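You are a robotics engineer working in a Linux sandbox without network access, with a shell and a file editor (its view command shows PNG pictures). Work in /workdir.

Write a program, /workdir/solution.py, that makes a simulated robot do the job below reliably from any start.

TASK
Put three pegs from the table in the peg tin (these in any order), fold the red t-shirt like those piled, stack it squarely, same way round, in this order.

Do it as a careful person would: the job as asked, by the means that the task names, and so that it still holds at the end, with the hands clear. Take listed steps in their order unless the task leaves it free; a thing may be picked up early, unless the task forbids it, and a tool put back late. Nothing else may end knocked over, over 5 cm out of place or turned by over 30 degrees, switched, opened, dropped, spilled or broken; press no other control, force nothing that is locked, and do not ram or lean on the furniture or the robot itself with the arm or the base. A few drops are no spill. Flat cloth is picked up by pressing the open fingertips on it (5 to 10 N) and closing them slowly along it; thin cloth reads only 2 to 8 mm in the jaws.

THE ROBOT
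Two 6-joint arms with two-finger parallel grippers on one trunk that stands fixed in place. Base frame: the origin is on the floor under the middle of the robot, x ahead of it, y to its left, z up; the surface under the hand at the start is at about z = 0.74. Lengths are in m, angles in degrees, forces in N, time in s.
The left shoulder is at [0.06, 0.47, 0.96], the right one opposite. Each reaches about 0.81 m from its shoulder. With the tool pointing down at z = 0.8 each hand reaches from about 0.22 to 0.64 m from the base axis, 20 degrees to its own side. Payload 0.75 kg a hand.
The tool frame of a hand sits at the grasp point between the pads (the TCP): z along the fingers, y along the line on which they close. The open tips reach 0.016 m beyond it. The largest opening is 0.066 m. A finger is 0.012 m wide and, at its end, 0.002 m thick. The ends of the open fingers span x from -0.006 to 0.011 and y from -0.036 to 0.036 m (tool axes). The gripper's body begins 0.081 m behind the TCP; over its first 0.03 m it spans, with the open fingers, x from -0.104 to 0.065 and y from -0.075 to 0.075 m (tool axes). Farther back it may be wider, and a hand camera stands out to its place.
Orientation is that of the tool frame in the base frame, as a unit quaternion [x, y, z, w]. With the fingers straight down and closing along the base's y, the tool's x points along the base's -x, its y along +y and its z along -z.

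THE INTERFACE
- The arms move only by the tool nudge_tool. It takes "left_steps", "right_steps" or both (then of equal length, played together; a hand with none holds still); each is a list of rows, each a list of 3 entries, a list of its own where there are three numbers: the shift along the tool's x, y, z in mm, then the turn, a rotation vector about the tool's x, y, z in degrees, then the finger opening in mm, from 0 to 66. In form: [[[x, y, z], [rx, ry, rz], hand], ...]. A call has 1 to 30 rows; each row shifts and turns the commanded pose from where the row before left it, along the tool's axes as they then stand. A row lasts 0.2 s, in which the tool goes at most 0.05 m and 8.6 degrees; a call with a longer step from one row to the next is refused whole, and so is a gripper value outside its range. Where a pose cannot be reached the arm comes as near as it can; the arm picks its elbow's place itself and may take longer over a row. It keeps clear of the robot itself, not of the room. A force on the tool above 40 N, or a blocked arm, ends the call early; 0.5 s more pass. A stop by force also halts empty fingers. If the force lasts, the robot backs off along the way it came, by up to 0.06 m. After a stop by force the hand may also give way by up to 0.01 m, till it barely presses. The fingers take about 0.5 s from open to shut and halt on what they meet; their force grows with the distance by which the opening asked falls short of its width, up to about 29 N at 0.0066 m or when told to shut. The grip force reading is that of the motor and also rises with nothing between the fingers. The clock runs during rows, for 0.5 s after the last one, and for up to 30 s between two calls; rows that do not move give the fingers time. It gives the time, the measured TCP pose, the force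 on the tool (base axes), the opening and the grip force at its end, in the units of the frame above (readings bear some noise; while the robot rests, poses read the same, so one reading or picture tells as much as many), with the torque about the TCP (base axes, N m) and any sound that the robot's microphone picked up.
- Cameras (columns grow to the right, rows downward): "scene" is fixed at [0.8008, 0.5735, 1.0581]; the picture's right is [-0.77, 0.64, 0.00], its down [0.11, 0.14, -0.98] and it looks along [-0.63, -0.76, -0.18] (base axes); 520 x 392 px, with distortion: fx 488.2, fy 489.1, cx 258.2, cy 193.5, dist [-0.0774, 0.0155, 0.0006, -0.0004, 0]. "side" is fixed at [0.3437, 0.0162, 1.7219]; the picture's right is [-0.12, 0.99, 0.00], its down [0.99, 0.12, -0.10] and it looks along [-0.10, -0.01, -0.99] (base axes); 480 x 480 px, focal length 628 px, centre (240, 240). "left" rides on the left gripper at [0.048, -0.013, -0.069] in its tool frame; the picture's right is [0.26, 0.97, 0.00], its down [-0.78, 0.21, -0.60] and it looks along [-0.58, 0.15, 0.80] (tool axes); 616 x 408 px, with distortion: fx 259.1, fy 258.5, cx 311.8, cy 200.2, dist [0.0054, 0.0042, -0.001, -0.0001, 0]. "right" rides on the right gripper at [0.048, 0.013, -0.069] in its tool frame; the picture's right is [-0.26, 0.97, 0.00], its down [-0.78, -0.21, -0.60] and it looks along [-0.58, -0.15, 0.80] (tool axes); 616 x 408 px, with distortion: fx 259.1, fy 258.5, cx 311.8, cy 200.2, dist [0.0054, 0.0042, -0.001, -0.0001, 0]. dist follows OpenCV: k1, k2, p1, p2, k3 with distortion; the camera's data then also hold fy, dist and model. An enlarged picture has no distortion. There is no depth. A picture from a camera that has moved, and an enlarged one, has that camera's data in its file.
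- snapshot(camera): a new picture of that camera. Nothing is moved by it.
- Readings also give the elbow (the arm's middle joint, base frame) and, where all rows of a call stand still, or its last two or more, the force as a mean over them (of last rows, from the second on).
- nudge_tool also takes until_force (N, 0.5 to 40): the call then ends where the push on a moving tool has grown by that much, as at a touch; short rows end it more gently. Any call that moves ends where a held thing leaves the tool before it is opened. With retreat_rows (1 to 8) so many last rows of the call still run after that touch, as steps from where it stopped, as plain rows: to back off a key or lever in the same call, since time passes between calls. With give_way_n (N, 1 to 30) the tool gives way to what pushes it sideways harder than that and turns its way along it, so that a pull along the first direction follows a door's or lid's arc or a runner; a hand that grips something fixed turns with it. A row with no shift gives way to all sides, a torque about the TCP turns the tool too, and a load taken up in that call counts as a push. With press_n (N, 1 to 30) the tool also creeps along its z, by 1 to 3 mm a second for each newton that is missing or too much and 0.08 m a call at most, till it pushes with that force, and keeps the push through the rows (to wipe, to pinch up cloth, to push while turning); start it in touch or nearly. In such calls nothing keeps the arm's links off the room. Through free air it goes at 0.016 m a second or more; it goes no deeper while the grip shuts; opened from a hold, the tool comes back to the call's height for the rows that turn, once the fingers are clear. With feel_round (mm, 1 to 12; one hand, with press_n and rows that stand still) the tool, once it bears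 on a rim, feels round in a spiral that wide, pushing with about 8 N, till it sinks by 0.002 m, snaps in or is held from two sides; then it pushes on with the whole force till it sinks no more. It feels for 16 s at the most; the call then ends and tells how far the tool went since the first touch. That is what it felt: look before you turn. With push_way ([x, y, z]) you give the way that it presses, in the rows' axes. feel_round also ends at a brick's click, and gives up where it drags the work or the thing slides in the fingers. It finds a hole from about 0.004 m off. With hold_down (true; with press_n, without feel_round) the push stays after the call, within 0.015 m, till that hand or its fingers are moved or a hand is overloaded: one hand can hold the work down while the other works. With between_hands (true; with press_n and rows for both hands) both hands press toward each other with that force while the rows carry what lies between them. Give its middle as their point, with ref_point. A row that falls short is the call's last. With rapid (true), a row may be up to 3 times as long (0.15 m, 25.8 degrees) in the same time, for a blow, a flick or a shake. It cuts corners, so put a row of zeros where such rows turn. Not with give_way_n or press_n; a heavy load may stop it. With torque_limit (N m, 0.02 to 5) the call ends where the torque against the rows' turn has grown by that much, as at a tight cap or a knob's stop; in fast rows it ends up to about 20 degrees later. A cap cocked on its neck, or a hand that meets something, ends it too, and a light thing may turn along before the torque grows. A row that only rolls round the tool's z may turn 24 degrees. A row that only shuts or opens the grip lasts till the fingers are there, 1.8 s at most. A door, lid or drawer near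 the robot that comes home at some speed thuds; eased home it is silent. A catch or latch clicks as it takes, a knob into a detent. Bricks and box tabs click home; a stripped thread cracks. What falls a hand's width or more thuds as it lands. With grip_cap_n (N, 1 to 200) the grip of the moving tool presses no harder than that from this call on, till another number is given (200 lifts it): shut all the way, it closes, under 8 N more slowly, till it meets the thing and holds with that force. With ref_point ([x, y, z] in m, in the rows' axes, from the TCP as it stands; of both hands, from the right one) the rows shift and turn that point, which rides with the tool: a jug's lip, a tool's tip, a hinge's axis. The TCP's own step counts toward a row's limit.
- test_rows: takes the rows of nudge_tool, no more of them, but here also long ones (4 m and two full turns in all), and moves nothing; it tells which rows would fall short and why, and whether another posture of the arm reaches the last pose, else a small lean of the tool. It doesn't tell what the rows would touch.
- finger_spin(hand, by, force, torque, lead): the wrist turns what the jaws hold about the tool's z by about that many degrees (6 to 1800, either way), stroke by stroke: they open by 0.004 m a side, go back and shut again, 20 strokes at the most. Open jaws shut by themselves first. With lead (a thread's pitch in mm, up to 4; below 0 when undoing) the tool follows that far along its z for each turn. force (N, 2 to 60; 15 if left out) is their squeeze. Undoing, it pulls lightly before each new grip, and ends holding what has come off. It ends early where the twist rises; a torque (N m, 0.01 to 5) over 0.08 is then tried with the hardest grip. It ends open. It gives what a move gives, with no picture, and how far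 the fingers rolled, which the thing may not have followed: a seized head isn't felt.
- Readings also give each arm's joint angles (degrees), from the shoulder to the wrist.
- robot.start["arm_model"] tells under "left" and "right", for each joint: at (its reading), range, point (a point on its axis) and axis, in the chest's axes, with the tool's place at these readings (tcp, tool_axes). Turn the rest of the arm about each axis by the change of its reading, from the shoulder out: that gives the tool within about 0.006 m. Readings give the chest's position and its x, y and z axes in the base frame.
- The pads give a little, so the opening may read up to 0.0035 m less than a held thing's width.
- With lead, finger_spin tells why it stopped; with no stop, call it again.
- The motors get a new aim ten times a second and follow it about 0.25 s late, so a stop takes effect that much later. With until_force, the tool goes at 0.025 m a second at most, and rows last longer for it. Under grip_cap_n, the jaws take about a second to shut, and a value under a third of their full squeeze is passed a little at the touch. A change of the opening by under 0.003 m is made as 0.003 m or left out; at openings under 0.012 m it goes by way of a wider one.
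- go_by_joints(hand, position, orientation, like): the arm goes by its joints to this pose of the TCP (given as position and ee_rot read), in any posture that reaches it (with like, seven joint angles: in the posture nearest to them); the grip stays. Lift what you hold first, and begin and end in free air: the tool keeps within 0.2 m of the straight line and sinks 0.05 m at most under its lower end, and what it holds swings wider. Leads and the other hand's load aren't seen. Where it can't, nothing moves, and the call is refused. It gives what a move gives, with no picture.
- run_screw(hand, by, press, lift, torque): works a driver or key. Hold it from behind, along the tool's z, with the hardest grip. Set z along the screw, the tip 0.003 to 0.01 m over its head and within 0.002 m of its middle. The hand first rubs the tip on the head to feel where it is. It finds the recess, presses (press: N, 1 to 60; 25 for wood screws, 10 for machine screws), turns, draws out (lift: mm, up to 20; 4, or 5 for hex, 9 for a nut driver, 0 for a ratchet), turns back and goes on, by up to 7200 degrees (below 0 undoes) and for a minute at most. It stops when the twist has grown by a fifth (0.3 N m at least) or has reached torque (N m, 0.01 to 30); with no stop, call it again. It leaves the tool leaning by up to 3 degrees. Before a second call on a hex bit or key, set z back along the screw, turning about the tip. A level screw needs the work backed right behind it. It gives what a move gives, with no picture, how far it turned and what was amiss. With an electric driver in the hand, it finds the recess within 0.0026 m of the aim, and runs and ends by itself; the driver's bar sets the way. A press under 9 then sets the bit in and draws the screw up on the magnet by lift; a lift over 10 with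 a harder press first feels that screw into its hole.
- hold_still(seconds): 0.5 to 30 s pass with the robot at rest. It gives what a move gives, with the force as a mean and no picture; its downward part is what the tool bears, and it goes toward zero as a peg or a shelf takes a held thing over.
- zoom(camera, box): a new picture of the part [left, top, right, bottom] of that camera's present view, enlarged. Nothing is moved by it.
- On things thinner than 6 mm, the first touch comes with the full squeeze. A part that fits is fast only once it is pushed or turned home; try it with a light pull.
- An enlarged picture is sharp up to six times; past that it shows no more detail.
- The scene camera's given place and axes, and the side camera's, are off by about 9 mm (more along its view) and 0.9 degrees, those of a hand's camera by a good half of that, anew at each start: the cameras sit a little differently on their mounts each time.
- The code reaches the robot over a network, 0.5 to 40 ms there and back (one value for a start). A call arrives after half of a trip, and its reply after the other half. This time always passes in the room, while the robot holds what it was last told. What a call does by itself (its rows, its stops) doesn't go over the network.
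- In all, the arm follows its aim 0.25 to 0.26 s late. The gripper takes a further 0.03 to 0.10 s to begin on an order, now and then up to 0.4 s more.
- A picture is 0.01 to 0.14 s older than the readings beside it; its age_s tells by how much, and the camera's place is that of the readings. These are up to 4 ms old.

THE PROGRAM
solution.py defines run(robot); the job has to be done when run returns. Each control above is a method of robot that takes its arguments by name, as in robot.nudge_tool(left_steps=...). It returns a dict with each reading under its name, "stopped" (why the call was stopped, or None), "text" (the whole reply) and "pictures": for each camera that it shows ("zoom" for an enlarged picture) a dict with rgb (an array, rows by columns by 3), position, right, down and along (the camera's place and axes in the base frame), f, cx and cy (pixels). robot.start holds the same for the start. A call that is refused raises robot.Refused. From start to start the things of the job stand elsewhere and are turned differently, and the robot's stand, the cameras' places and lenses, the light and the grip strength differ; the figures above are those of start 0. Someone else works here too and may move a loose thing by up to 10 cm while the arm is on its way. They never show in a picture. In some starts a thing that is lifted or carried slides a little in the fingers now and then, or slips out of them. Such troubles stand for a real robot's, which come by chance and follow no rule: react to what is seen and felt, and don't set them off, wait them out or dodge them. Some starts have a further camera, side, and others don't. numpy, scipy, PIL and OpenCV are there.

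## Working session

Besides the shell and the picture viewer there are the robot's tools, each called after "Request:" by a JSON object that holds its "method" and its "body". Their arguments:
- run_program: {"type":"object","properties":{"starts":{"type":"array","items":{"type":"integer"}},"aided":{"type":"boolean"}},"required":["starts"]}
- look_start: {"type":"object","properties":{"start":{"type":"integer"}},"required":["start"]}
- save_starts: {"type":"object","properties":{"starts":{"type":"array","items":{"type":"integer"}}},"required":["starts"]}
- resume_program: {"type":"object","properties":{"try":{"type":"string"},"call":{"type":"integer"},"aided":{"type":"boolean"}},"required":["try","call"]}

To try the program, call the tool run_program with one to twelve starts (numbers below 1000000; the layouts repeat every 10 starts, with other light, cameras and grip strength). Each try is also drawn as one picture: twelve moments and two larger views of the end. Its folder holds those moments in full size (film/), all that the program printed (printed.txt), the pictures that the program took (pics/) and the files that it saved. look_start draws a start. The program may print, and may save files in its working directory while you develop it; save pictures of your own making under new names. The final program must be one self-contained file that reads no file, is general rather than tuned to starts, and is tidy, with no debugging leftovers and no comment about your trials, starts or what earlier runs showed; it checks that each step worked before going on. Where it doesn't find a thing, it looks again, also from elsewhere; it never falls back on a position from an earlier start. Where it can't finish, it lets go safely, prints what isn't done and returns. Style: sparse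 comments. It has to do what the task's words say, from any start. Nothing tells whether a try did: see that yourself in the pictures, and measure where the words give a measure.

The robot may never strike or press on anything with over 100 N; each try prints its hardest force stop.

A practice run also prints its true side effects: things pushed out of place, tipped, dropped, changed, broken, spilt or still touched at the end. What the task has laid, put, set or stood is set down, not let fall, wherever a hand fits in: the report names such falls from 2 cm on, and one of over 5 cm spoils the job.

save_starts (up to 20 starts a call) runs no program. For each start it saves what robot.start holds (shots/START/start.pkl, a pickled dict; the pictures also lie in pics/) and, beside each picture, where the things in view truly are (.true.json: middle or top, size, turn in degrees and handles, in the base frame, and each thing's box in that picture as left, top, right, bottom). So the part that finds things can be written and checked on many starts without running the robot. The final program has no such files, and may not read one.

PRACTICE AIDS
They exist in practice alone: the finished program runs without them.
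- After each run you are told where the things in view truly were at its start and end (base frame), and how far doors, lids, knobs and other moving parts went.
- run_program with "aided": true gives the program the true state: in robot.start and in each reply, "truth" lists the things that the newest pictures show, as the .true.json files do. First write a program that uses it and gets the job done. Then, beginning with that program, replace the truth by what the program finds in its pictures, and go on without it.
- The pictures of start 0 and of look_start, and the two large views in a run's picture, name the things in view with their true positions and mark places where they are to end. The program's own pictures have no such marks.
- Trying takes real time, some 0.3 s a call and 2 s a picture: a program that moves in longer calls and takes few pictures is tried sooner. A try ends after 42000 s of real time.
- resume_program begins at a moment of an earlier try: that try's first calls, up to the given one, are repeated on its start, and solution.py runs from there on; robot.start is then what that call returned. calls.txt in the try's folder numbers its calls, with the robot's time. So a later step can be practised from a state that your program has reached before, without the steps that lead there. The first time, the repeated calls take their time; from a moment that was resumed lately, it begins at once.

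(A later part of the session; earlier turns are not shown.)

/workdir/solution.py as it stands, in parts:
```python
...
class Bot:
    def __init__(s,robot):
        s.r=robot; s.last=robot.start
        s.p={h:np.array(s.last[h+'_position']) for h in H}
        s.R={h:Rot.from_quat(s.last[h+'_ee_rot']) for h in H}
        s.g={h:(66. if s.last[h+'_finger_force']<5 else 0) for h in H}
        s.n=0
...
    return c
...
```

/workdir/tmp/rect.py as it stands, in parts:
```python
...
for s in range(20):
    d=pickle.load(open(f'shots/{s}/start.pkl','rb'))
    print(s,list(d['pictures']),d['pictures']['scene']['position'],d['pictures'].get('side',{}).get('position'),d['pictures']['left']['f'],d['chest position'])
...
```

View /workdir/tmp/a.png

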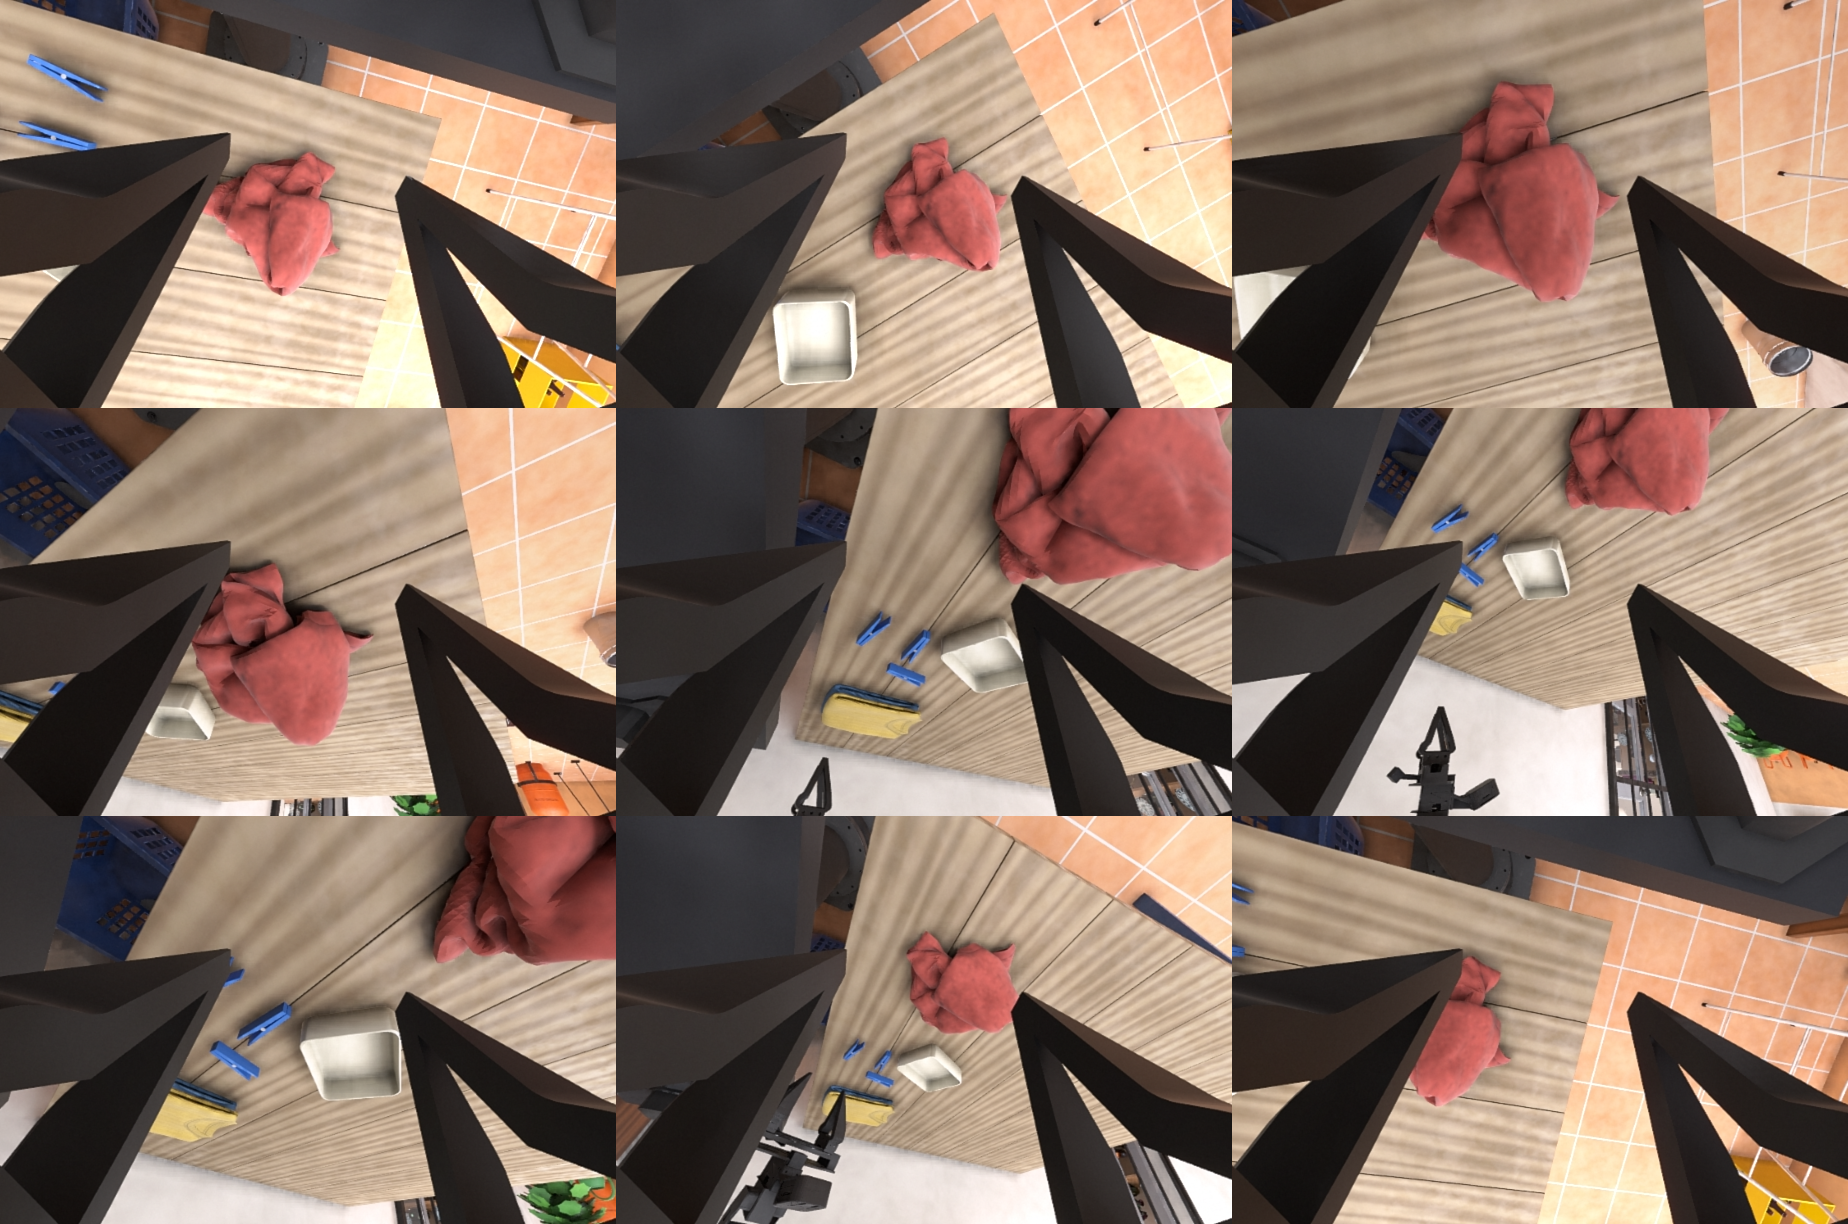

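```bash
cd /workdir; python3 - <<'E'
import pickle
ids={}
for s in range(20):
    d=pickle.load(open(f'shots/{s}/start.pkl','rb')); ids[round(float(d['pictures']['scene']['position'][0]),4)]=s
open('dev/ids.py','w').write('IDS='+repr(ids)+'\n')
E
cat > dev/base1.py <<'E'
import time, json, pickle
import numpy as np, cv2
from scipy.spatial.transform import Rotation as Rot, Slerp
H=('left','right')
LOG=[]; TXT=[]
def say(*a):
    TXT.append(' '.join(str(x) for x in a)); open('log.txt','w').write('\n'.join(TXT)+'\n')
def pose(yaw=0,tilt=0,tdir=None):
    R0=Rot.from_matrix([[-1,0,0],[0,1,0],[0,0,-1]])
    t=np.radians(yaw if tdir is None else tdir)
    return Rot.from_rotvec(np.radians(tilt)*np.array([np.sin(t),-np.cos(t),0]))*Rot.from_euler('z',yaw,degrees=True)*R0
SH={'left':np.array([.06,.47,.96]),'right':np.array([.06,-.47,.96])}
def heading(h,p): return np.degrees(np.arctan2(p[1]-SH[h][1],p[0]-SH[h][0]))
def reach_ok(h,p,R,margin=0.01):
    z=R.apply([0,0,1]); w=np.array(p)-0.2*z-SH[h]
    r=np.hypot(w[0],w[1]); d=np.linalg.norm(w)
    if d>0.604-margin: return False
    a=np.arctan2(r,w[2])-np.arccos((.3059**2+d*d-.09)/(2*.3059*d))
    if np.degrees(a)-11.3>68: return False
    e=np.array([w[0]/r*np.sin(a),w[1]/r*np.sin(a),np.cos(a)])*.3059
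    f=(w-e)/.3
    return np.degrees(np.arccos(np.clip(f@z,-1,1)))<123
def radial(h,p,t0=0,yaw=None):
    y=heading(h,p) if yaw is None else yaw
    for t in range(t0,90,2):
        if reach_ok(h,p,pose(y,t)): return pose(y,t)
    say('unreachable',h,p)
    return pose(y,45)
class Bot:
    def __init__(s,robot):
        s.r=robot; s.last=robot.start; s.t0=time.time()
        s.p={h:np.array(s.last[h+'_position']) for h in H}
        s.R={h:Rot.from_quat(s.last[h+'_ee_rot']) for h in H}
        s.g={h:(66. if s.last[h+'_finger_force']<5 else 0) for h in H}
        s.n=0
    def rep(s,tag=''):
        o=s.last
        say(f'#{s.n}',tag,'t',o['t'],f'real {time.time()-s.t0:.0f}','stopped',o['stopped'])
        for h in H:
            say('   ',h[0],s.p[h].round(3),'e',((np.array(o[h+'_position'])-s.p[h])*1000).round(0),'r',np.degrees((Rot.from_quat(o[h+'_ee_rot'])*s.R[h].inv()).as_rotvec()).round(0),'F',o[h+'_force'],'w',o[h+'_gripper_width'],o[h+'_finger_force'])
        extra=[l for l in o['text'].split('\n') if not l.startswith(('t:','left','right','chest'))]
        if extra: say('    TEXT',extra)
    def path(s,segs,tag='',**kw):
        hs=[h for h in H if any(h in g for g in segs)]
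        rows={h:[] for h in hs}
        for sg in segs:
            n=sg.get('n',1); step=sg.get('step',.045); rot=sg.get('rot',8.4)
            tg={}
            for h in hs:
                p,R,g=sg.get(h,(None,None,None))
                tg[h]=(s.p[h] if p is None else np.array(p,float),s.R[h] if R is None else R,s.g[h] if g is None else g)
                n=max(n,int(np.ceil(np.linalg.norm(tg[h][0]-s.p[h])/step)),int(np.ceil(np.degrees((s.R[h].inv()*tg[h][1]).magnitude())/rot)))
            for h,(p,R,g) in tg.items():
                d=(p-s.p[h])/n; rv=(s.R[h].inv()*R).as_rotvec()/n; Rc=s.R[h]
                for i in range(n):
                    rows[h].append([(Rc.inv().apply(d)*1000).tolist(),np.degrees(rv).tolist(),float(s.g[h]+(g-s.g[h])*(i+1)/n)]); Rc=Rc*Rot.from_rotvec(rv)
                s.p[h]=p; s.R[h]=R; s.g[h]=g
        N=len(rows[hs[0]])
        for i in range(0,N,30):
            s.last=s.r.nudge_tool(**{h+'_steps':rows[h][i:i+30] for h in hs},**kw); s.n+=1
            s.rep(f'{tag} rows {N}')
        return s.last
    def sync(s,hs=H):
        for h in hs:
            s.p[h]=np.array(s.last[h+'_position']); s.R[h]=Rot.from_quat(s.last[h+'_ee_rot'])
def shot(b,cam,tag='',box=None):
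    o=b.r.snapshot(camera=cam) if box is None else b.r.zoom(camera=cam,box=box); b.n+=1
    c=o['pictures'][cam if box is None else 'zoom']
    LOG.append(dict(cam=cam,tag=tag,pic=c,truth=o.get('truth'),state={k:v for k,v in b.last.items() if k not in('pictures','text')}))
    return o
def dump():
    pickle.dump(LOG,open('log.pkl','wb'))
def thing(o,name):
    return [t for t in o['truth'] if t['name']==name]
def peek(b,tag):
    shot(b,'scene',tag); o=shot(b,'side',tag)
    t=thing(o,'red t-shirt') or thing(LOG[-2],'red t-shirt')
    if t: say('   shirt',{k:t[0].get(k) for k in('own_corners','neck','lies_open','top_z')})
    dump()
    return t[0] if t else None
E
cat dev/ids.py dev/base1.py > solution.py; cat >> solution.py <<'E'
def run(robot):
    b=Bot(robot)
    S=IDS[round(float(robot.start['pictures']['scene']['position'][0]),4)]
    T=thing(robot.start,'red t-shirt')[0]
    oc=np.array(T['own_corners']); c=np.array(T['centre']); nk=np.array(T['neck'])
    ax=(oc[1]-oc[0])[:2]; ax/=np.linalg.norm(ax); ex=np.array([ax[1],-ax[0]])
    def loc(a,e): return np.r_[oc[0][:2]+a*ax+e*ex,0.74]
    def inward(p,d): 
        v=(c-p)[:2]; return np.r_[p[:2]+d*v/np.linalg.norm(v),0.74]
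    if S in (1,2,4,6,9,11): G={'left':inward(oc[1],.012),'right':inward(oc[0],.005)}
    elif S==12: G={'left':inward(oc[1],.012)}
    elif S==14: G={'right':inward(oc[0],.005)}
    elif S==16: G={'left':inward(loc(.159,.132),.015)}
    elif S==19: G={'left':inward(loc(.159,.132),.015),'right':inward(loc(-.036,.013),.02)}
    elif S==0: G={'left':inward(loc(.148,-.029),.015),'right':inward(loc(-.036,.013),.02)}
    elif S==8: G={'left':inward(oc[1],.012),'right':inward(loc(-.036,.013),.02)}
    Rg={h:radial(h,G[h]+[0,0,.012],10) for h in G}
    op=40 if S in (2,6,11) else 60
    up=lambda h,d: G[h]+[0,0,.016]-d*Rg[h].apply([0,0,1])
    b.path([{h:(up(h,.12),Rg[h],op) for h in G}],'above')
    for h in G: shot(b,h,'above')
    b.path([{h:(up(h,.008),Rg[h],op) for h in G}|{'step':.03}],'down')
    for h in G: shot(b,h,'down')
    b.path([{h:(None,None,None) for h in G}|{'n':3},{h:(None,None,0) for h in G}|{'n':5},{'n':2}],'pinch',press_n=6)
    b.sync(G)
    for h in G: shot(b,h,'pinched')
    peek(b,'pinched')
    if len(G)==2:
        y0=0.05
        b.path([{h:(b.p[h]+[0,0,.08],None,None) for h in G},
                {'left':((.45,y0+.13,1.05),pose(-30,40),None),'right':((.45,y0-.13,1.05),pose(30,40),None)},
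                {'left':((.55,y0+.14,1.28),pose(-20,70),None),'right':((.55,y0-.14,1.28),pose(20,70),None)}],'lift')
        peek(b,'lift')
        for w in (.16,.175):
            b.path([{'left':((.55,y0+w,1.28),None,None),'right':((.55,y0-w,1.28),None,None),'n':2}],'stretch')
            peek(b,'stretch')
            F=np.array(b.last['left_force'])-b.last['right_force']
            if abs(F[1])>22: break
        def both(x,z,t=70,**k): return {'left':((x,y0+w,z),pose(-20,t),None),'right':((x,y0-w,z),pose(20,t),None)}|k
        if S in (1,4,9,0):
            b.path([both(.45,1.28,step=.14),both(.59,1.28,step=.14),both(.45,1.28,step=.14),both(.59,1.28,step=.14),{'n':3}],'shake',rapid=True)
        else:
            b.path([both(.55,1.18,step=.14),both(.55,1.3,step=.14),both(.55,1.18,step=.14),both(.55,1.3,step=.14),{'n':3}],'shake',rapid=True)
        peek(b,'shake')
        b.path([both(.68,1.25),both(.68,1.12,60),both(.5,.92,40),both(.3,.79,15)],'lay')
        peek(b,'lay')
        b.path([{h:(None,None,50) for h in G},{'left':((.33,.2,1.05),pose(0,-20),66),'right':((.33,-.2,1.05),pose(0,-20),66)}],'away')
        peek(b,'away'); shot(b,'left','away'); shot(b,'right','away')
    else:
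        h=list(G)[0]; o='left' if h=='right' else 'right'; sg=1 if h=='left' else -1
        b.path([{h:(b.p[h]+[0,0,.08],None,None)},{h:((.45,.05,1.35),pose(-45*sg,80),None),o:((.3,-.3*sg,1.05),pose(55*sg,50),None)},{'n':3}],'lift')
        peek(b,'lift'); shot(b,o,'lift')
        b.path([{h:((.45,.05,1.23),None,None),'step':.14},{h:((.45,.05,1.35),None,None),'step':.14},{h:((.45,.05,1.23),None,None),'step':.14},{h:((.45,.05,1.35),None,None),'step':.14},{'n':5}],'shake',rapid=True)
        peek(b,'shake'); shot(b,o,'shake')
        b.path([{h:((.45,.3,1.2),pose(-20*sg,60),None) if sg>0 else ((.45,.15,1.2),pose(55,75),None),o:((.3,-.35*sg,1.05),pose(0,0),None)},{h:((.4,-.1,.85),radial(h,(.4,-.1,.85),20),None)}],'lay')
        peek(b,'lay')
    dump()
E
python3 -c "import ast;ast.parse(open('solution.py').read())"
```

```text
(no output)
```

Request:
{"method": "run_program", "body": {"starts": [0,1,2,4,6,8,9,11,12,14,16,19], "aided": true}}

```text
start 0: the program ran to its end; ended at 24 s after 31 calls; force stops 0; side effects: none; picture: runs/005_start0/film.png
truly, at the start (base frame, m): peg middle [0.299, -0.151, 0.748], turned 75.0 degrees; peg tin top [0.486, -0.113, 0.744], turned 148.0 degrees; peg middle [0.39, -0.256, 0.748], turned -13.0 degrees; peg middle [0.368, -0.158, 0.748], turned -94.0 degrees; red t-shirt middle [0.431, 0.148, 0.773], its own corners (two of the hem, then the upper outer ends) [[0.406, 0.057, 0.742], [0.33, 0.216, 0.745], [0.404, 0.212, 0.741], [0.44, 0.129, 0.741]], the middle of its top edge [0.426, 0.215, 0.742], 18% lying open; peg jaw middle [0.288, -0.153, 0.748], turned to -0.0 degrees (shut 0.0, open 17.0); peg jaw middle [0.379, -0.153, 0.748], turned to -0.0 degrees (shut 0.0, open 17.0); peg jaw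 middle [0.387, -0.245, 0.748], turned to -0.0 degrees (shut 0.0, open 17.0); peg tin middle [0.486, -0.113, 0.76], turned 148.0 degrees; folded yellow t-shirt middle [0.38, -0.444, 0.771], turned -89.0 degrees; folded blue t-shirt middle [0.38, -0.453, 0.75], turned -92.0 degrees
truly, at the end (base frame, m): peg middle [0.299, -0.151, 0.748], turned 75.0 degrees; peg tin top [0.486, -0.113, 0.744], turned 148.0 degrees; peg middle [0.39, -0.256, 0.748], turned -13.0 degrees; peg middle [0.368, -0.158, 0.748], turned -94.0 degrees; red t-shirt middle [0.659, 0.03, 0.762], its own corners (two of the hem, then the upper outer ends) [[0.742, 0.032, 0.758], [0.629, 0.189, 0.742], [0.698, 0.189, 0.741], [0.563, -0.147, 0.744]], the middle of its top edge [0.669, -0.037, 0.741], 25% lying open
truly, parts that move: peg jaw turns from 0 (shut) to 17 (open) degrees: -0 at the start, -0 to -0 on the way, -0 at the end; peg jaw turns from 0 (shut) to 17 (open) degrees: -0 at the start, -0 to -0 on the way, -0 at the end; peg jaw turns from 0 (shut) to 17 (open) degrees: -0 at the start, -0 to -0 on the way, -0 at the end

start 1: the program ran to its end; ended at 33 s after 31 calls; force stops 0; side effects: none; picture: runs/005_start1/film.png
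truly, at the start (base frame, m): peg middle [0.227, -0.165, 0.748], turned -128.0 degrees; peg tin top [0.693, -0.176, 0.744], turned -46.0 degrees; peg middle [0.265, -0.265, 0.748], turned 54.0 degrees; peg middle [0.33, -0.16, 0.748], turned 71.0 degrees; red t-shirt middle [0.376, 0.122, 0.773], its own corners (two of the hem, then the upper outer ends) [[0.3, 0.064, 0.742], [0.337, 0.237, 0.745], [0.393, 0.188, 0.741], [0.371, 0.101, 0.741]], the middle of its top edge [0.413, 0.178, 0.742], 18% lying open; peg jaw middle [0.319, -0.162, 0.748], turned to -0.0 degrees (shut 0.0, open 17.0); peg jaw middle [0.254, -0.263, 0.748], turned to -0.0 degrees (shut 0.0, open 17.0); peg jaw middle [0.238, -0.168, 0.748], turned to -0.0 degrees (shut 0.0, open 17.0); folded yellow t-shirt middle [0.427, -0.459, 0.771], turned -95.0 degrees; folded blue t-shirt middle [0.425, -0.472, 0.75], turned -97.0 degrees; peg tin middle [0.693, -0.176, 0.76], turned -46.0 degrees
truly, at the end (base frame, m): peg middle [0.227, -0.165, 0.748], turned -128.0 degrees; peg tin top [0.693, -0.176, 0.744], turned -46.0 degrees; peg middle [0.265, -0.265, 0.748], turned 54.0 degrees; peg middle [0.33, -0.16, 0.748], turned 71.0 degrees; red t-shirt middle [0.647, 0.038, 0.76], its own corners (two of the hem, then the upper outer ends) [[0.714, -0.026, 0.745], [0.739, 0.202, 0.754], [0.659, 0.205, 0.741], [0.553, -0.177, 0.741]], the middle of its top edge [0.622, 0.004, 0.742], 29% lying open
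truly, parts that move: peg jaw turns from 0 (shut) to 17 (open) degrees: -0 at the start, -0 to -0 on the way, -0 at the end; peg jaw turns from 0 (shut) to 17 (open) degrees: -0 at the start, -0 to -0 on the way, -0 at the end; peg jaw turns from 0 (shut) to 17 (open) degrees: -0 at the start, -0 to -0 on the way, -0 at the end

start 2: the program ran to its end; ended at 28 s after 31 calls; force stops 0; side effects: none; picture: runs/005_start2/film.png
truly, at the start (base frame, m): peg middle [0.258, -0.195, 0.748], turned -74.0 degrees; peg tin top [0.666, -0.174, 0.744], turned -2.0 degrees; peg middle [0.321, -0.187, 0.748], turned -62.0 degrees; peg middle [0.326, -0.266, 0.748], turned -165.0 degrees; red t-shirt middle [0.389, 0.129, 0.773], its own corners (two of the hem, then the upper outer ends) [[0.326, 0.058, 0.742], [0.329, 0.235, 0.745], [0.393, 0.198, 0.741], [0.389, 0.108, 0.741]], the middle of its top edge [0.415, 0.191, 0.742], 18% lying open; peg jaw middle [0.327, -0.177, 0.748], turned to -0.0 degrees (shut 0.0, open 17.0); peg jaw middle [0.267, -0.187, 0.748], turned to -0.0 degrees (shut 0.0, open 17.0); folded yellow t-shirt middle [0.374, -0.487, 0.771], turned -63.0 degrees; peg jaw middle [0.334, -0.275, 0.748], turned to -0.0 degrees (shut 0.0, open 17.0); folded blue t-shirt middle [0.377, -0.499, 0.75], turned -66.0 degrees; peg tin middle [0.666, -0.174, 0.76], turned -2.0 degrees
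truly, at the end (base frame, m): peg middle [0.258, -0.195, 0.748], turned -74.0 degrees; peg tin top [0.666, -0.174, 0.744], turned -2.0 degrees; peg middle [0.321, -0.187, 0.748], turned -62.0 degrees; peg middle [0.326, -0.266, 0.748], turned -165.0 degrees; red t-shirt middle [0.626, -0.043, 0.764], its own corners (two of the hem, then the upper outer ends) [[0.644, -0.223, 0.753], [0.602, -0.014, 0.787], [0.636, 0.179, 0.746], [0.506, -0.139, 0.741]], the middle of its top edge [0.623, -0.033, 0.742], 28% lying open
truly, parts that move: peg jaw turns from 0 (shut) to 17 (open) degrees: -0 at the start, -0 to -0 on the way, -0 at the end; peg jaw turns from 0 (shut) to 17 (open) degrees: -0 at the start, -0 to -0 on the way, -0 at the end; peg jaw turns from 0 (shut) to 17 (open) degrees: -0 at the start, -0 to -0 on the way, -0 at the end

start 4: the program ran to its end; ended at 19 s after 31 calls; force stops 0; side effects: none; picture: runs/005_start4/film.png
truly, at the start (base frame, m): peg middle [0.351, -0.191, 0.748], turned -176.0 degrees; peg tin top [0.724, -0.215, 0.744], turned -2.0 degrees; peg middle [0.332, -0.124, 0.748], turned -69.0 degrees; peg middle [0.277, -0.194, 0.748], turned -89.0 degrees; red t-shirt middle [0.451, 0.157, 0.773], its own corners (two of the hem, then the upper outer ends) [[0.434, 0.064, 0.742], [0.344, 0.216, 0.745], [0.419, 0.218, 0.741], [0.462, 0.138, 0.741]], the middle of its top edge [0.44, 0.223, 0.742], 18% lying open; folded yellow t-shirt middle [0.49, -0.375, 0.771], turned -103.0 degrees; folded blue t-shirt middle [0.486, -0.385, 0.75], turned -106.0 degrees; peg jaw middle [0.357, -0.201, 0.748], turned to -0.0 degrees (shut 0.0, open 17.0); peg jaw middle [0.34, -0.116, 0.748], turned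 to -0.0 degrees (shut 0.0, open 17.0); peg jaw middle [0.287, -0.189, 0.748], turned to -0.0 degrees (shut 0.0, open 17.0); peg tin middle [0.724, -0.215, 0.76], turned -2.0 degrees
truly, at the end (base frame, m): peg middle [0.351, -0.191, 0.748], turned -176.0 degrees; peg tin top [0.724, -0.215, 0.744], turned -2.0 degrees; peg middle [0.332, -0.124, 0.748], turned -69.0 degrees; peg middle [0.277, -0.194, 0.748], turned -89.0 degrees; red t-shirt middle [0.642, 0.021, 0.761], its own corners (two of the hem, then the upper outer ends) [[0.754, -0.021, 0.742], [0.667, 0.219, 0.758], [0.661, 0.162, 0.741], [0.603, -0.182, 0.741]], the middle of its top edge [0.634, -0.05, 0.741], 27% lying open
truly, parts that move: peg jaw turns from 0 (shut) to 17 (open) degrees: -0 at the start, -0 to -0 on the way, -0 at the end; peg jaw turns from 0 (shut) to 17 (open) degrees: -0 at the start, -0 to -0 on the way, -0 at the end; peg jaw turns from 0 (shut) to 17 (open) degrees: -0 at the start, -0 to -0 on the way, -0 at the end

start 6: the program ran to its end; ended at 23 s after 31 calls; force stops 0; side effects: none; picture: runs/005_start6/film.png
truly, at the start (base frame, m): peg middle [0.325, -0.361, 0.748], turned -162.0 degrees; peg tin top [0.614, -0.096, 0.744], turned 93.0 degrees; peg middle [0.327, -0.242, 0.748], turned 58.0 degrees; peg middle [0.392, -0.249, 0.748], turned -69.0 degrees; red t-shirt middle [0.356, 0.101, 0.773], its own corners (two of the hem, then the upper outer ends) [[0.311, 0.018, 0.742], [0.274, 0.191, 0.745], [0.345, 0.169, 0.741], [0.361, 0.08, 0.741]], the middle of its top edge [0.368, 0.168, 0.742], 18% lying open; peg jaw middle [0.399, -0.241, 0.748], turned to -0.0 degrees (shut 0.0, open 17.0); peg jaw middle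 [0.315, -0.241, 0.748], turned to -0.0 degrees (shut 0.0, open 17.0); peg jaw middle [0.333, -0.369, 0.748], turned to -0.0 degrees (shut 0.0, open 17.0); peg tin middle [0.614, -0.096, 0.76], turned 93.0 degrees; folded yellow t-shirt middle [0.462, -0.544, 0.771], turned -81.0 degrees; folded blue t-shirt middle [0.464, -0.546, 0.75], turned -84.0 degrees
truly, at the end (base frame, m): peg middle [0.325, -0.361, 0.748], turned -162.0 degrees; peg tin top [0.614, -0.096, 0.744], turned 93.0 degrees; peg middle [0.327, -0.242, 0.748], turned 58.0 degrees; peg middle [0.392, -0.249, 0.748], turned -69.0 degrees; red t-shirt middle [0.631, -0.007, 0.77], its own corners (two of the hem, then the upper outer ends) [[0.608, -0.134, 0.812], [0.703, 0.049, 0.759], [0.695, 0.194, 0.742], [0.596, -0.141, 0.763]], the middle of its top edge [0.639, -0.001, 0.747], 26% lying open
truly, parts that move: peg jaw turns from 0 (shut) to 17 (open) degrees: -0 at the start, -0 to -0 on the way, -0 at the end; peg jaw turns from 0 (shut) to 17 (open) degrees: -0 at the start, -0 to -0 on the way, -0 at the end; peg jaw turns from 0 (shut) to 17 (open) degrees: -0 at the start, -0 to -0 on the way, -0 at the end

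start 8: the program ran to its end; ended at 27 s after 31 calls; force stops 0; side effects: none; picture: runs/005_start8/film.png
truly, at the start (base frame, m): peg middle [0.274, -0.14, 0.748], turned -104.0 degrees; peg tin top [0.469, -0.159, 0.744], turned -123.0 degrees; peg middle [0.351, -0.148, 0.748], turned -81.0 degrees; peg middle [0.321, -0.228, 0.748], turned 4.0 degrees; red t-shirt middle [0.431, 0.138, 0.773], its own corners (two of the hem, then the upper outer ends) [[0.382, 0.057, 0.742], [0.353, 0.231, 0.745], [0.424, 0.206, 0.741], [0.435, 0.117, 0.741]], the middle of its top edge [0.446, 0.204, 0.742], 18% lying open; peg tin middle [0.469, -0.159, 0.76], turned -123.0 degrees; peg jaw middle [0.315, -0.218, 0.748], turned to -0.0 degrees (shut 0.0, open 17.0); peg jaw middle [0.36, -0.141, 0.748], turned to -0.0 degrees (shut 0.0, open 17.0); folded yellow t-shirt middle [0.466, -0.4, 0.771], turned -72.0 degrees; peg jaw middle [0.285, -0.138, 0.748], turned to -0.0 degrees (shut 0.0, open 17.0); folded blue t-shirt middle [0.468, -0.405, 0.75], turned -74.0 degrees
truly, at the end (base frame, m): peg middle [0.274, -0.14, 0.748], turned -104.0 degrees; peg tin top [0.469, -0.159, 0.744], turned -123.0 degrees; peg middle [0.351, -0.148, 0.748], turned -81.0 degrees; peg middle [0.321, -0.228, 0.748], turned 4.0 degrees; red t-shirt middle [0.671, 0.019, 0.761], its own corners (two of the hem, then the upper outer ends) [[0.613, -0.084, 0.768], [0.708, 0.176, 0.783], [0.696, 0.225, 0.743], [0.618, -0.183, 0.743]], the middle of its top edge [0.685, 0.018, 0.742], 26% lying open
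truly, parts that move: peg jaw turns from 0 (shut) to 17 (open) degrees: -0 at the start, -0 to -0 on the way, -0 at the end; peg jaw turns from 0 (shut) to 17 (open) degrees: -0 at the start, -0 to -0 on the way, -0 at the end; peg jaw turns from 0 (shut) to 17 (open) degrees: -0 at the start, -0 to -0 on the way, -0 at the end

start 9: the program ran to its end; ended at 25 s after 31 calls; force stops 0; side effects: none; picture: runs/005_start9/film.png
truly, at the start (base frame, m): peg middle [0.327, -0.089, 0.748], turned -74.0 degrees; peg tin top [0.663, -0.11, 0.744], turned -9.0 degrees; peg middle [0.291, -0.192, 0.748], turned 178.0 degrees; peg middle [0.262, -0.116, 0.748], turned -90.0 degrees; red t-shirt middle [0.348, 0.241, 0.773], its own corners (two of the hem, then the upper outer ends) [[0.323, 0.15, 0.742], [0.247, 0.31, 0.745], [0.322, 0.305, 0.741], [0.357, 0.222, 0.741]], the middle of its top edge [0.344, 0.308, 0.742], 18% lying open; peg jaw middle [0.296, -0.202, 0.748], turned to -0.0 degrees (shut 0.0, open 17.0); folded yellow t-shirt middle [0.383, -0.341, 0.771], turned -74.0 degrees; peg jaw middle [0.335, -0.081, 0.748], turned to -0.0 degrees (shut 0.0, open 17.0); folded blue t-shirt middle [0.385, -0.344, 0.75], turned -76.0 degrees; peg jaw middle [0.272, -0.111, 0.748], turned to -0.0 degrees (shut 0.0, open 17.0); peg tin middle [0.663, -0.11, 0.76], turned -9.0 degrees
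truly, at the end (base frame, m): peg middle [0.327, -0.089, 0.748], turned -74.0 degrees; peg tin top [0.663, -0.11, 0.744], turned -9.0 degrees; peg middle [0.291, -0.192, 0.748], turned 178.0 degrees; peg middle [0.262, -0.116, 0.748], turned -90.0 degrees; red t-shirt middle [0.664, 0.052, 0.764], its own corners (two of the hem, then the upper outer ends) [[0.761, 0.064, 0.745], [0.676, 0.26, 0.742], [0.663, 0.203, 0.741], [0.637, -0.158, 0.762]], the middle of its top edge [0.658, -0.019, 0.749], 32% lying open
truly, parts that move: peg jaw turns from 0 (shut) to 17 (open) degrees: -0 at the start, -0 to -0 on the way, -0 at the end; peg jaw turns from 0 (shut) to 17 (open) degrees: -0 at the start, -0 to -0 on the way, -0 at the end; peg jaw turns from 0 (shut) to 17 (open) degrees: -0 at the start, -0 to -0 on the way, -0 at the end

start 11: the program ran to its end; ended at 24 s after 31 calls; force stops 0; side effects: none; picture: runs/005_start11/film.png
truly, at the start (base frame, m): peg middle [0.227, -0.165, 0.748], turned -128.0 degrees; peg tin top [0.693, -0.176, 0.744], turned -46.0 degrees; peg middle [0.265, -0.265, 0.748], turned 54.0 degrees; peg middle [0.33, -0.16, 0.748], turned 71.0 degrees; red t-shirt middle [0.376, 0.122, 0.773], its own corners (two of the hem, then the upper outer ends) [[0.3, 0.064, 0.742], [0.337, 0.237, 0.745], [0.393, 0.188, 0.741], [0.371, 0.101, 0.741]], the middle of its top edge [0.413, 0.178, 0.742], 18% lying open; peg jaw middle [0.319, -0.162, 0.748], turned to -0.0 degrees (shut 0.0, open 17.0); folded yellow t-shirt middle [0.427, -0.459, 0.771], turned -95.0 degrees; peg jaw middle [0.238, -0.168, 0.748], turned to -0.0 degrees (shut 0.0, open 17.0); peg jaw middle [0.254, -0.263, 0.748],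 turned to -0.0 degrees (shut 0.0, open 17.0); folded blue t-shirt middle [0.425, -0.472, 0.75], turned -97.0 degrees; peg tin middle [0.693, -0.176, 0.76], turned -46.0 degrees
truly, at the end (base frame, m): peg middle [0.227, -0.165, 0.748], turned -128.0 degrees; peg tin top [0.693, -0.176, 0.744], turned -46.0 degrees; peg middle [0.265, -0.265, 0.748], turned 54.0 degrees; peg middle [0.33, -0.16, 0.748], turned 71.0 degrees; red t-shirt middle [0.627, -0.032, 0.763], its own corners (two of the hem, then the upper outer ends) [[0.602, -0.211, 0.788], [0.585, -0.033, 0.75], [0.631, 0.21, 0.742], [0.555, -0.158, 0.741]], the middle of its top edge [0.644, 0.017, 0.741], 27% lying open
truly, parts that move: peg jaw turns from 0 (shut) to 17 (open) degrees: -0 at the start, -0 to -0 on the way, -0 at the end; peg jaw turns from 0 (shut) to 17 (open) degrees: -0 at the start, -0 to -0 on the way, -0 at the end; peg jaw turns from 0 (shut) to 17 (open) degrees: -0 at the start, -0 to -0 on the way, -0 at the end

start 12: the program ran to its end; ended at 20 s after 19 calls; force stops 0; side effects: tee is still touched; picture: runs/005_start12/film.png
truly, at the start (base frame, m): peg middle [0.258, -0.195, 0.748], turned -74.0 degrees; peg tin top [0.666, -0.174, 0.744], turned -2.0 degrees; peg middle [0.321, -0.187, 0.748], turned -62.0 degrees; peg middle [0.326, -0.266, 0.748], turned -165.0 degrees; red t-shirt middle [0.389, 0.129, 0.773], its own corners (two of the hem, then the upper outer ends) [[0.326, 0.058, 0.742], [0.329, 0.235, 0.745], [0.393, 0.198, 0.741], [0.389, 0.108, 0.741]], the middle of its top edge [0.415, 0.191, 0.742], 18% lying open; peg jaw middle [0.327, -0.177, 0.748], turned to -0.0 degrees (shut 0.0, open 17.0);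 peg jaw middle [0.267, -0.187, 0.748], turned to -0.0 degrees (shut 0.0, open 17.0); peg jaw middle [0.334, -0.275, 0.748], turned to -0.0 degrees (shut 0.0, open 17.0); folded yellow t-shirt middle [0.374, -0.487, 0.771], turned -63.0 degrees; folded blue t-shirt middle [0.377, -0.499, 0.75], turned -66.0 degrees; peg tin middle [0.666, -0.174, 0.76], turned -2.0 degrees
truly, at the end (base frame, m): peg middle [0.258, -0.195, 0.748], turned -74.0 degrees; peg tin top [0.666, -0.174, 0.744], turned -2.0 degrees; peg middle [0.321, -0.187, 0.748], turned -62.0 degrees; peg middle [0.326, -0.266, 0.748], turned -165.0 degrees; red t-shirt middle [0.459, 0.064, 0.768], its own corners (two of the hem, then the upper outer ends) [[0.49, 0.125, 0.773], [0.396, -0.099, 0.828], [0.468, 0.101, 0.778], [0.515, 0.179, 0.741]], the middle of its top edge [0.414, 0.201, 0.742], 31% lying open; peg jaw middle [0.327, -0.177, 0.748], turned to -0.0 degrees (shut 0.0, open 17.0); peg jaw middle [0.267, -0.187, 0.748], turned to -0.0 degrees (shut 0.0, open 17.0); peg jaw middle [0.334, -0.275, 0.748], turned to -0.0 degrees (shut 0.0, open 17.0); peg tin middle [0.666, -0.174, 0.76], turned -2.0 degrees; folded yellow t-shirt middle [0.374, -0.487, 0.771], turned -63.0 degrees; folded blue t-shirt middle [0.377, -0.499, 0.75], turned -66.0 degrees
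truly, parts that move: peg jaw turns from 0 (shut) to 17 (open) degrees: -0 at the start, -0 to -0 on the way, -0 at the end; peg jaw turns from 0 (shut) to 17 (open) degrees: -0 at the start, -0 to -0 on the way, -0 at the end; peg jaw turns from 0 (shut) to 17 (open) degrees: -0 at the start, -0 to -0 on the way, -0 at the end

start 14: the program ran to its end; ended at 23 s after 19 calls; force stops 0; side effects: tee is still touched; picture: runs/005_start14/film.png
truly, at the start (base frame, m): peg middle [0.351, -0.191, 0.748], turned -176.0 degrees; peg tin top [0.724, -0.215, 0.744], turned -2.0 degrees; peg middle [0.332, -0.124, 0.748], turned -69.0 degrees; peg middle [0.277, -0.195, 0.748], turned -89.0 degrees; red t-shirt middle [0.451, 0.157, 0.773], its own corners (two of the hem, then the upper outer ends) [[0.434, 0.064, 0.742], [0.344, 0.216, 0.745], [0.419, 0.218, 0.741], [0.462, 0.138, 0.741]], the middle of its top edge [0.44, 0.223, 0.742], 18% lying open; peg jaw middle [0.287, -0.189, 0.748], turned to -0.0 degrees (shut 0.0, open 17.0); peg jaw middle [0.357, -0.201, 0.748], turned to -0.0 degrees (shut 0.0, open 17.0); peg jaw middle [0.34, -0.116, 0.748], turned to -0.0 degrees (shut 0.0, open 17.0); folded yellow t-shirt middle [0.489, -0.375, 0.771], turned -103.0 degrees; folded blue t-shirt middle [0.486, -0.385, 0.75], turned -106.0 degrees
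truly, at the end (base frame, m): peg middle [0.351, -0.191, 0.748], turned -176.0 degrees; peg tin top [0.724, -0.215, 0.744], turned -2.0 degrees; peg middle [0.332, -0.124, 0.748], turned -69.0 degrees; peg middle [0.277, -0.195, 0.748], turned -89.0 degrees; red t-shirt middle [0.425, 0.057, 0.766], its own corners (two of the hem, then the upper outer ends) [[0.367, -0.147, 0.793], [0.431, 0.064, 0.746], [0.432, 0.16, 0.741], [0.415, 0.016, 0.741]], the middle of its top edge [0.425, 0.161, 0.748], 29% lying open; peg jaw middle [0.34, -0.116, 0.748], turned to -0.0 degrees (shut 0.0, open 17.0); peg jaw middle [0.357, -0.201, 0.748], turned to -0.0 degrees (shut 0.0, open 17.0); peg jaw middle [0.287, -0.189, 0.748], turned to -0.0 degrees (shut 0.0, open 17.0); folded yellow t-shirt middle [0.489, -0.375, 0.771], turned -103.0 degrees; folded blue t-shirt middle [0.486, -0.385, 0.75], turned -106.0 degrees; peg tin middle [0.724, -0.215, 0.76], turned -2.0 degrees
truly, parts that move: peg jaw turns from 0 (shut) to 17 (open) degrees: -0 at the start, -0 to -0 on the way, -0 at the end; peg jaw turns from 0 (shut) to 17 (open) degrees: -0 at the start, -0 to -0 on the way, -0 at the end; peg jaw turns from 0 (shut) to 17 (open) degrees: -0 at the start, -0 to -0 on the way, -0 at the end

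start 16: the program ran to its end; ended at 24 s after 19 calls; force stops 0; side effects: tee is still touched; picture: runs/005_start16/film.png
truly, at the start (base frame, m): peg middle [0.325, -0.361, 0.748], turned -162.0 degrees; peg tin top [0.614, -0.096, 0.744], turned 93.0 degrees; peg middle [0.327, -0.242, 0.748], turned 58.0 degrees; peg middle [0.391, -0.249, 0.748], turned -69.0 degrees; red t-shirt middle [0.356, 0.101, 0.773], its own corners (two of the hem, then the upper outer ends) [[0.311, 0.018, 0.742], [0.274, 0.191, 0.745], [0.345, 0.169, 0.741], [0.361, 0.08, 0.741]], the middle of its top edge [0.368, 0.168, 0.742], 18% lying open; peg jaw middle [0.333, -0.37, 0.748], turned to -0.0 degrees (shut 0.0, open 17.0); peg jaw middle [0.399, -0.241, 0.748], turned to -0.0 degrees (shut 0.0, open 17.0); peg jaw middle [0.315, -0.241, 0.748], turned to -0.0 degrees (shut 0.0, open 17.0); folded yellow t-shirt middle [0.462, -0.544, 0.771], turned -81.0 degrees; folded blue t-shirt middle [0.464, -0.547, 0.75], turned -84.0 degrees; peg tin middle [0.614, -0.096, 0.76], turned 93.0 degrees
truly, at the end (base frame, m): peg middle [0.325, -0.361, 0.748], turned -162.0 degrees; peg tin top [0.614, -0.096, 0.744], turned 93.0 degrees; peg middle [0.327, -0.242, 0.748], turned 58.0 degrees; peg middle [0.391, -0.249, 0.748], turned -69.0 degrees; red t-shirt middle [0.433, 0.087, 0.763], its own corners (two of the hem, then the upper outer ends) [[0.483, 0.244, 0.748], [0.465, 0.221, 0.747], [0.372, 0.083, 0.772], [0.52, 0.105, 0.745]], the middle of its top edge [0.403, -0.069, 0.806], 36% lying open; peg jaw middle [0.399, -0.241, 0.748], turned to -0.0 degrees (shut 0.0, open 17.0); peg jaw middle [0.315, -0.241, 0.748], turned to -0.0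 degrees (shut 0.0, open 17.0); peg tin middle [0.614, -0.096, 0.76], turned 93.0 degrees; peg jaw middle [0.333, -0.37, 0.748], turned to -0.0 degrees (shut 0.0, open 17.0); folded yellow t-shirt middle [0.462, -0.544, 0.771], turned -81.0 degrees; folded blue t-shirt middle [0.464, -0.547, 0.75], turned -84.0 degrees
truly, parts that move: peg jaw turns from 0 (shut) to 17 (open) degrees: -0 at the start, -0 to -0 on the way, -0 at the end; peg jaw turns from 0 (shut) to 17 (open) degrees: -0 at the start, -0 to -0 on the way, -0 at the end; peg jaw turns from 0 (shut) to 17 (open) degrees: -0 at the start, -0 to -0 on the way, -0 at the end

start 19: the program ran to its end; ended at 28 s after 31 calls; force stops 0; side effects: none; picture: runs/005_start19/film.png
truly, at the start (base frame, m): peg middle [0.327, -0.089, 0.748], turned -74.0 degrees; peg tin top [0.663, -0.11, 0.744], turned -9.0 degrees; peg middle [0.291, -0.192, 0.748], turned 178.0 degrees; peg middle [0.262, -0.116, 0.748], turned -90.0 degrees; red t-shirt middle [0.348, 0.241, 0.773], its own corners (two of the hem, then the upper outer ends) [[0.323, 0.15, 0.742], [0.247, 0.31, 0.745], [0.322, 0.305, 0.741], [0.357, 0.222, 0.741]], the middle of its top edge [0.344, 0.308, 0.742], 18% lying open; peg jaw middle [0.335, -0.081, 0.748], turned to -0.0 degrees (shut 0.0, open 17.0); peg jaw middle [0.272, -0.111, 0.748], turned to -0.0 degrees (shut 0.0, open 17.0); peg jaw middle [0.296, -0.202, 0.748], turned to -0.0 degrees (shut 0.0, open 17.0); folded yellow t-shirt middle [0.383, -0.341, 0.771], turned -74.0 degrees; folded blue t-shirt middle [0.385, -0.344, 0.75], turned -76.0 degrees; peg tin middle [0.663, -0.11, 0.76], turned -9.0 degrees
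truly, at the end (base frame, m): peg middle [0.327, -0.089, 0.748], turned -74.0 degrees; peg tin top [0.663, -0.11, 0.744], turned -9.0 degrees; peg middle [0.291, -0.192, 0.748], turned 178.0 degrees; peg middle [0.262, -0.116, 0.748], turned -90.0 degrees; red t-shirt middle [0.632, 0.071, 0.758], its own corners (two of the hem, then the upper outer ends) [[0.643, -0.133, 0.746], [0.559, -0.077, 0.742], [0.578, 0.147, 0.743], [0.662, 0.075, 0.741]], the middle of its top edge [0.681, 0.258, 0.744], 35% lying open
truly, parts that move: peg jaw turns from 0 (shut) to 17 (open) degrees: -0 at the start, -0 to -0 on the way, -0 at the end; peg jaw turns from 0 (shut) to 17 (open) degrees: -0 at the start, -0 to -0 on the way, -0 at the end; peg jaw turns from 0 (shut) to 17 (open) degrees: -0 at the start, -0 to -0 on the way, -0 at the end
```

```bash
cd /workdir; cat runs/005_start1/log.txt | cut -c1-260; cat > dev/sheet.py <<'E'
import pickle,sys,numpy as np,cv2
# usage: sheet.py out run starts cams tags [w]
out,run,starts,cams,tags=sys.argv[1:6]; W=int(sys.argv[6]) if len(sys.argv)>6 else 300
rows=[]
for s in starts.split(','):
    L=pickle.load(open(f'runs/{run}_start{s}/log.pkl','rb'))
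    ims=[]
    for e in L:
        if e['cam'] in cams.split(',') and (tags=='all' or e['tag'] in tags.split(',')):
            im=e['pic']['rgb'][:,:,::-1]; im=cv2.resize(im,(W,int(W*.8)),interpolation=cv2.INTER_AREA).copy()
            cv2.putText(im,f"{s} {e['tag']}",(3,14),0,.5,(0,255,0),1); ims.append(im)
    rows.append(ims)
n=max(map(len,rows)); z=rows[0][0]*0
cv2.imwrite(out,np.vstack([np.hstack(r+[z]*(n-len(r))) for r in rows]))
E
python3 dev/sheet.py tmp/a.png 005 1,2,4,9,11,8 scene all 300
```

```text
#1 above rows 8 t 2.7 real 8 stopped None
    l [0.325 0.239 0.874] e [-3. -4. -1.] r [-0.  0. -0.] F [3.4, -3.0, -1.7] w 0.0601 0.1
    r [0.295 0.048 0.874] e [ 5. -3. -2.] r [-1. -0. -0.] F [-4.1, -9.6, 0.1] w 0.0601 0.3
#4 down rows 4 t 4.1 real 30 stopped None
    l [0.34  0.227 0.764] e [-4. -2.  3.] r [-0.  0.  0.] F [-2.9, 1.4, 2.1] w 0.0601 0.0
    r [0.303 0.066 0.764] e [ 4. -5. -1.] r [-1. -0. -0.] F [-4.7, -8.3, 1.9] w 0.0601 0.1
#7 pinch rows 10 t 21.9 real 942 stopped None
    l [0.34  0.227 0.764] e [ 3. -7. -4.] r [-1. -0. -0.] F [-1.5, -0.3, 8.9] w 0.0035 4.9
    r [0.303 0.066 0.764] e [11.  4. -5.] r [ 0. -1. -0.] F [2.4, 2.3, 8.1] w 0.007 10.8
   shirt {'own_corners': [[0.309, 0.072, 0.742], [0.341, 0.226, 0.743], [0.394, 0.188, 0.741], [0.371, 0.101, 0.741]], 'neck': [0.413, 0.178, 0.743], 'lies_open': 0.18, 'top_z': 0.842}
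#12 lift rows 15 t 25.5 real 1040 stopped None
    l [0.55 0.19 1.28] e [ -3.  -6. -12.] r [ 1.  1. -1.] F [-5.8, 2.1, -4.8] w 0.0031 4.4
    r [ 0.55 -0.09  1.28] e [ -3.   8. -17.] r [-1.  2.  1.] F [-7.7, -5.7, -6.7] w 0.0062 10.2
   shirt {'own_corners': [[0.556, -0.075, 1.254], [0.565, 0.189, 1.25], [0.607, 0.181, 0.964], [0.653, -0.1, 1.031]], 'neck': [0.557, -0.034, 0.941], 'lies_open': 0.15, 'top_z': 1.29}
#15 stretch rows 2 t 26.5 real 1062 stopped None
    l [0.55 0.21 1.28] e [  0. -17. -18.] r [ 1.  2. -1.] F [5.3, -8.5, 4.2] w 0.0035 4.0
    r [ 0.55 -0.11  1.28] e [ -2.  19. -25.] r [-1.  2.  1.] F [7.6, 11.2, 6.0] w 0.0066 9.9
   shirt {'own_corners': [[0.557, -0.084, 1.245], [0.568, 0.198, 1.244], [0.604, 0.185, 0.96], [0.652, -0.105, 1.02]], 'neck': [0.557, -0.038, 0.932], 'lies_open': 0.14, 'top_z': 1.279}
#18 stretch rows 2 t 27.5 real 1083 stopped None
    l [0.55  0.225 1.28 ] e [ -4. -26. -18.] r [ 1.  2. -2.] F [5.9, -10.0, 3.6] w 0.0039 5.1
    r [ 0.55  -0.125  1.28 ] e [ -6.  26. -27.] r [-1.  2.  2.] F [7.1, 13.5, 4.7] w 0.0066 10.2
   shirt {'own_corners': [[0.553, -0.091, 1.244], [0.564, 0.203, 1.244], [0.604, 0.18, 0.961], [0.638, -0.11, 1.015]], 'neck': [0.553, -0.035, 0.932], 'lies_open': 0.13, 'top_z': 1.278}
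#21 shake rows 7 t 30.2 real 1142 stopped None
    l [0.59  0.225 1.28 ] e [ -5. -25.  -6.] r [ 0.  1. -2.] F [-7.6, -0.4, -5.6] w 0.0035 4.6
    r [ 0.59  -0.125  1.28 ] e [-13.  22. -15.] r [-1.  2.  2.] F [-8.6, -3.8, -8.5] w 0.0066 9.7
   shirt {'own_corners': [[0.586, -0.096, 1.256], [0.603, 0.203, 1.256], [0.706, 0.189, 0.985], [0.696, -0.134, 1.028]], 'neck': [0.694, -0.038, 0.946], 'lies_open': 0.27, 'top_z': 1.287}
#24 lay rows 18 t 31.4 real 1168 stopped None
    l [0.3   0.225 0.79 ] e [344. -26. 461.] r [-20. -50.  -2.] F [-10.2, -0.1, -5.5] w 0.0035 5.1
    r [ 0.3   -0.125  0.79 ] e [312.  23. 460.] r [ 19. -49.   2.] F [-3.6, 1.6, -3.4] w 0.0066 9.9
   shirt {'own_corners': [[0.622, -0.095, 1.242], [0.662, 0.201, 1.233], [0.78, 0.156, 0.969], [0.743, -0.112, 1.023]], 'neck': [0.698, -0.035, 0.924], 'lies_open': 0.24, 'top_z': 1.273}
#27 away rows 8 t 33.4 real 1203 stopped None
    l [0.33 0.2  1.05] e [297.  32. 226.] r [-15. -83. -14.] F [-8.7, 4.0, -7.4] w 0.0534 0.1
    r [ 0.33 -0.2   1.05] e [280.  74. 204.] r [ 16. -84.  16.] F [6.3, 6.5, 4.6] w 0.0526 0.1
   shirt {'own_corners': [[0.714, -0.026, 0.745], [0.739, 0.202, 0.754], [0.659, 0.205, 0.741], [0.553, -0.177, 0.741]], 'neck': [0.622, 0.004, 0.742], 'lies_open': 0.29, 'top_z': 0.805}
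```

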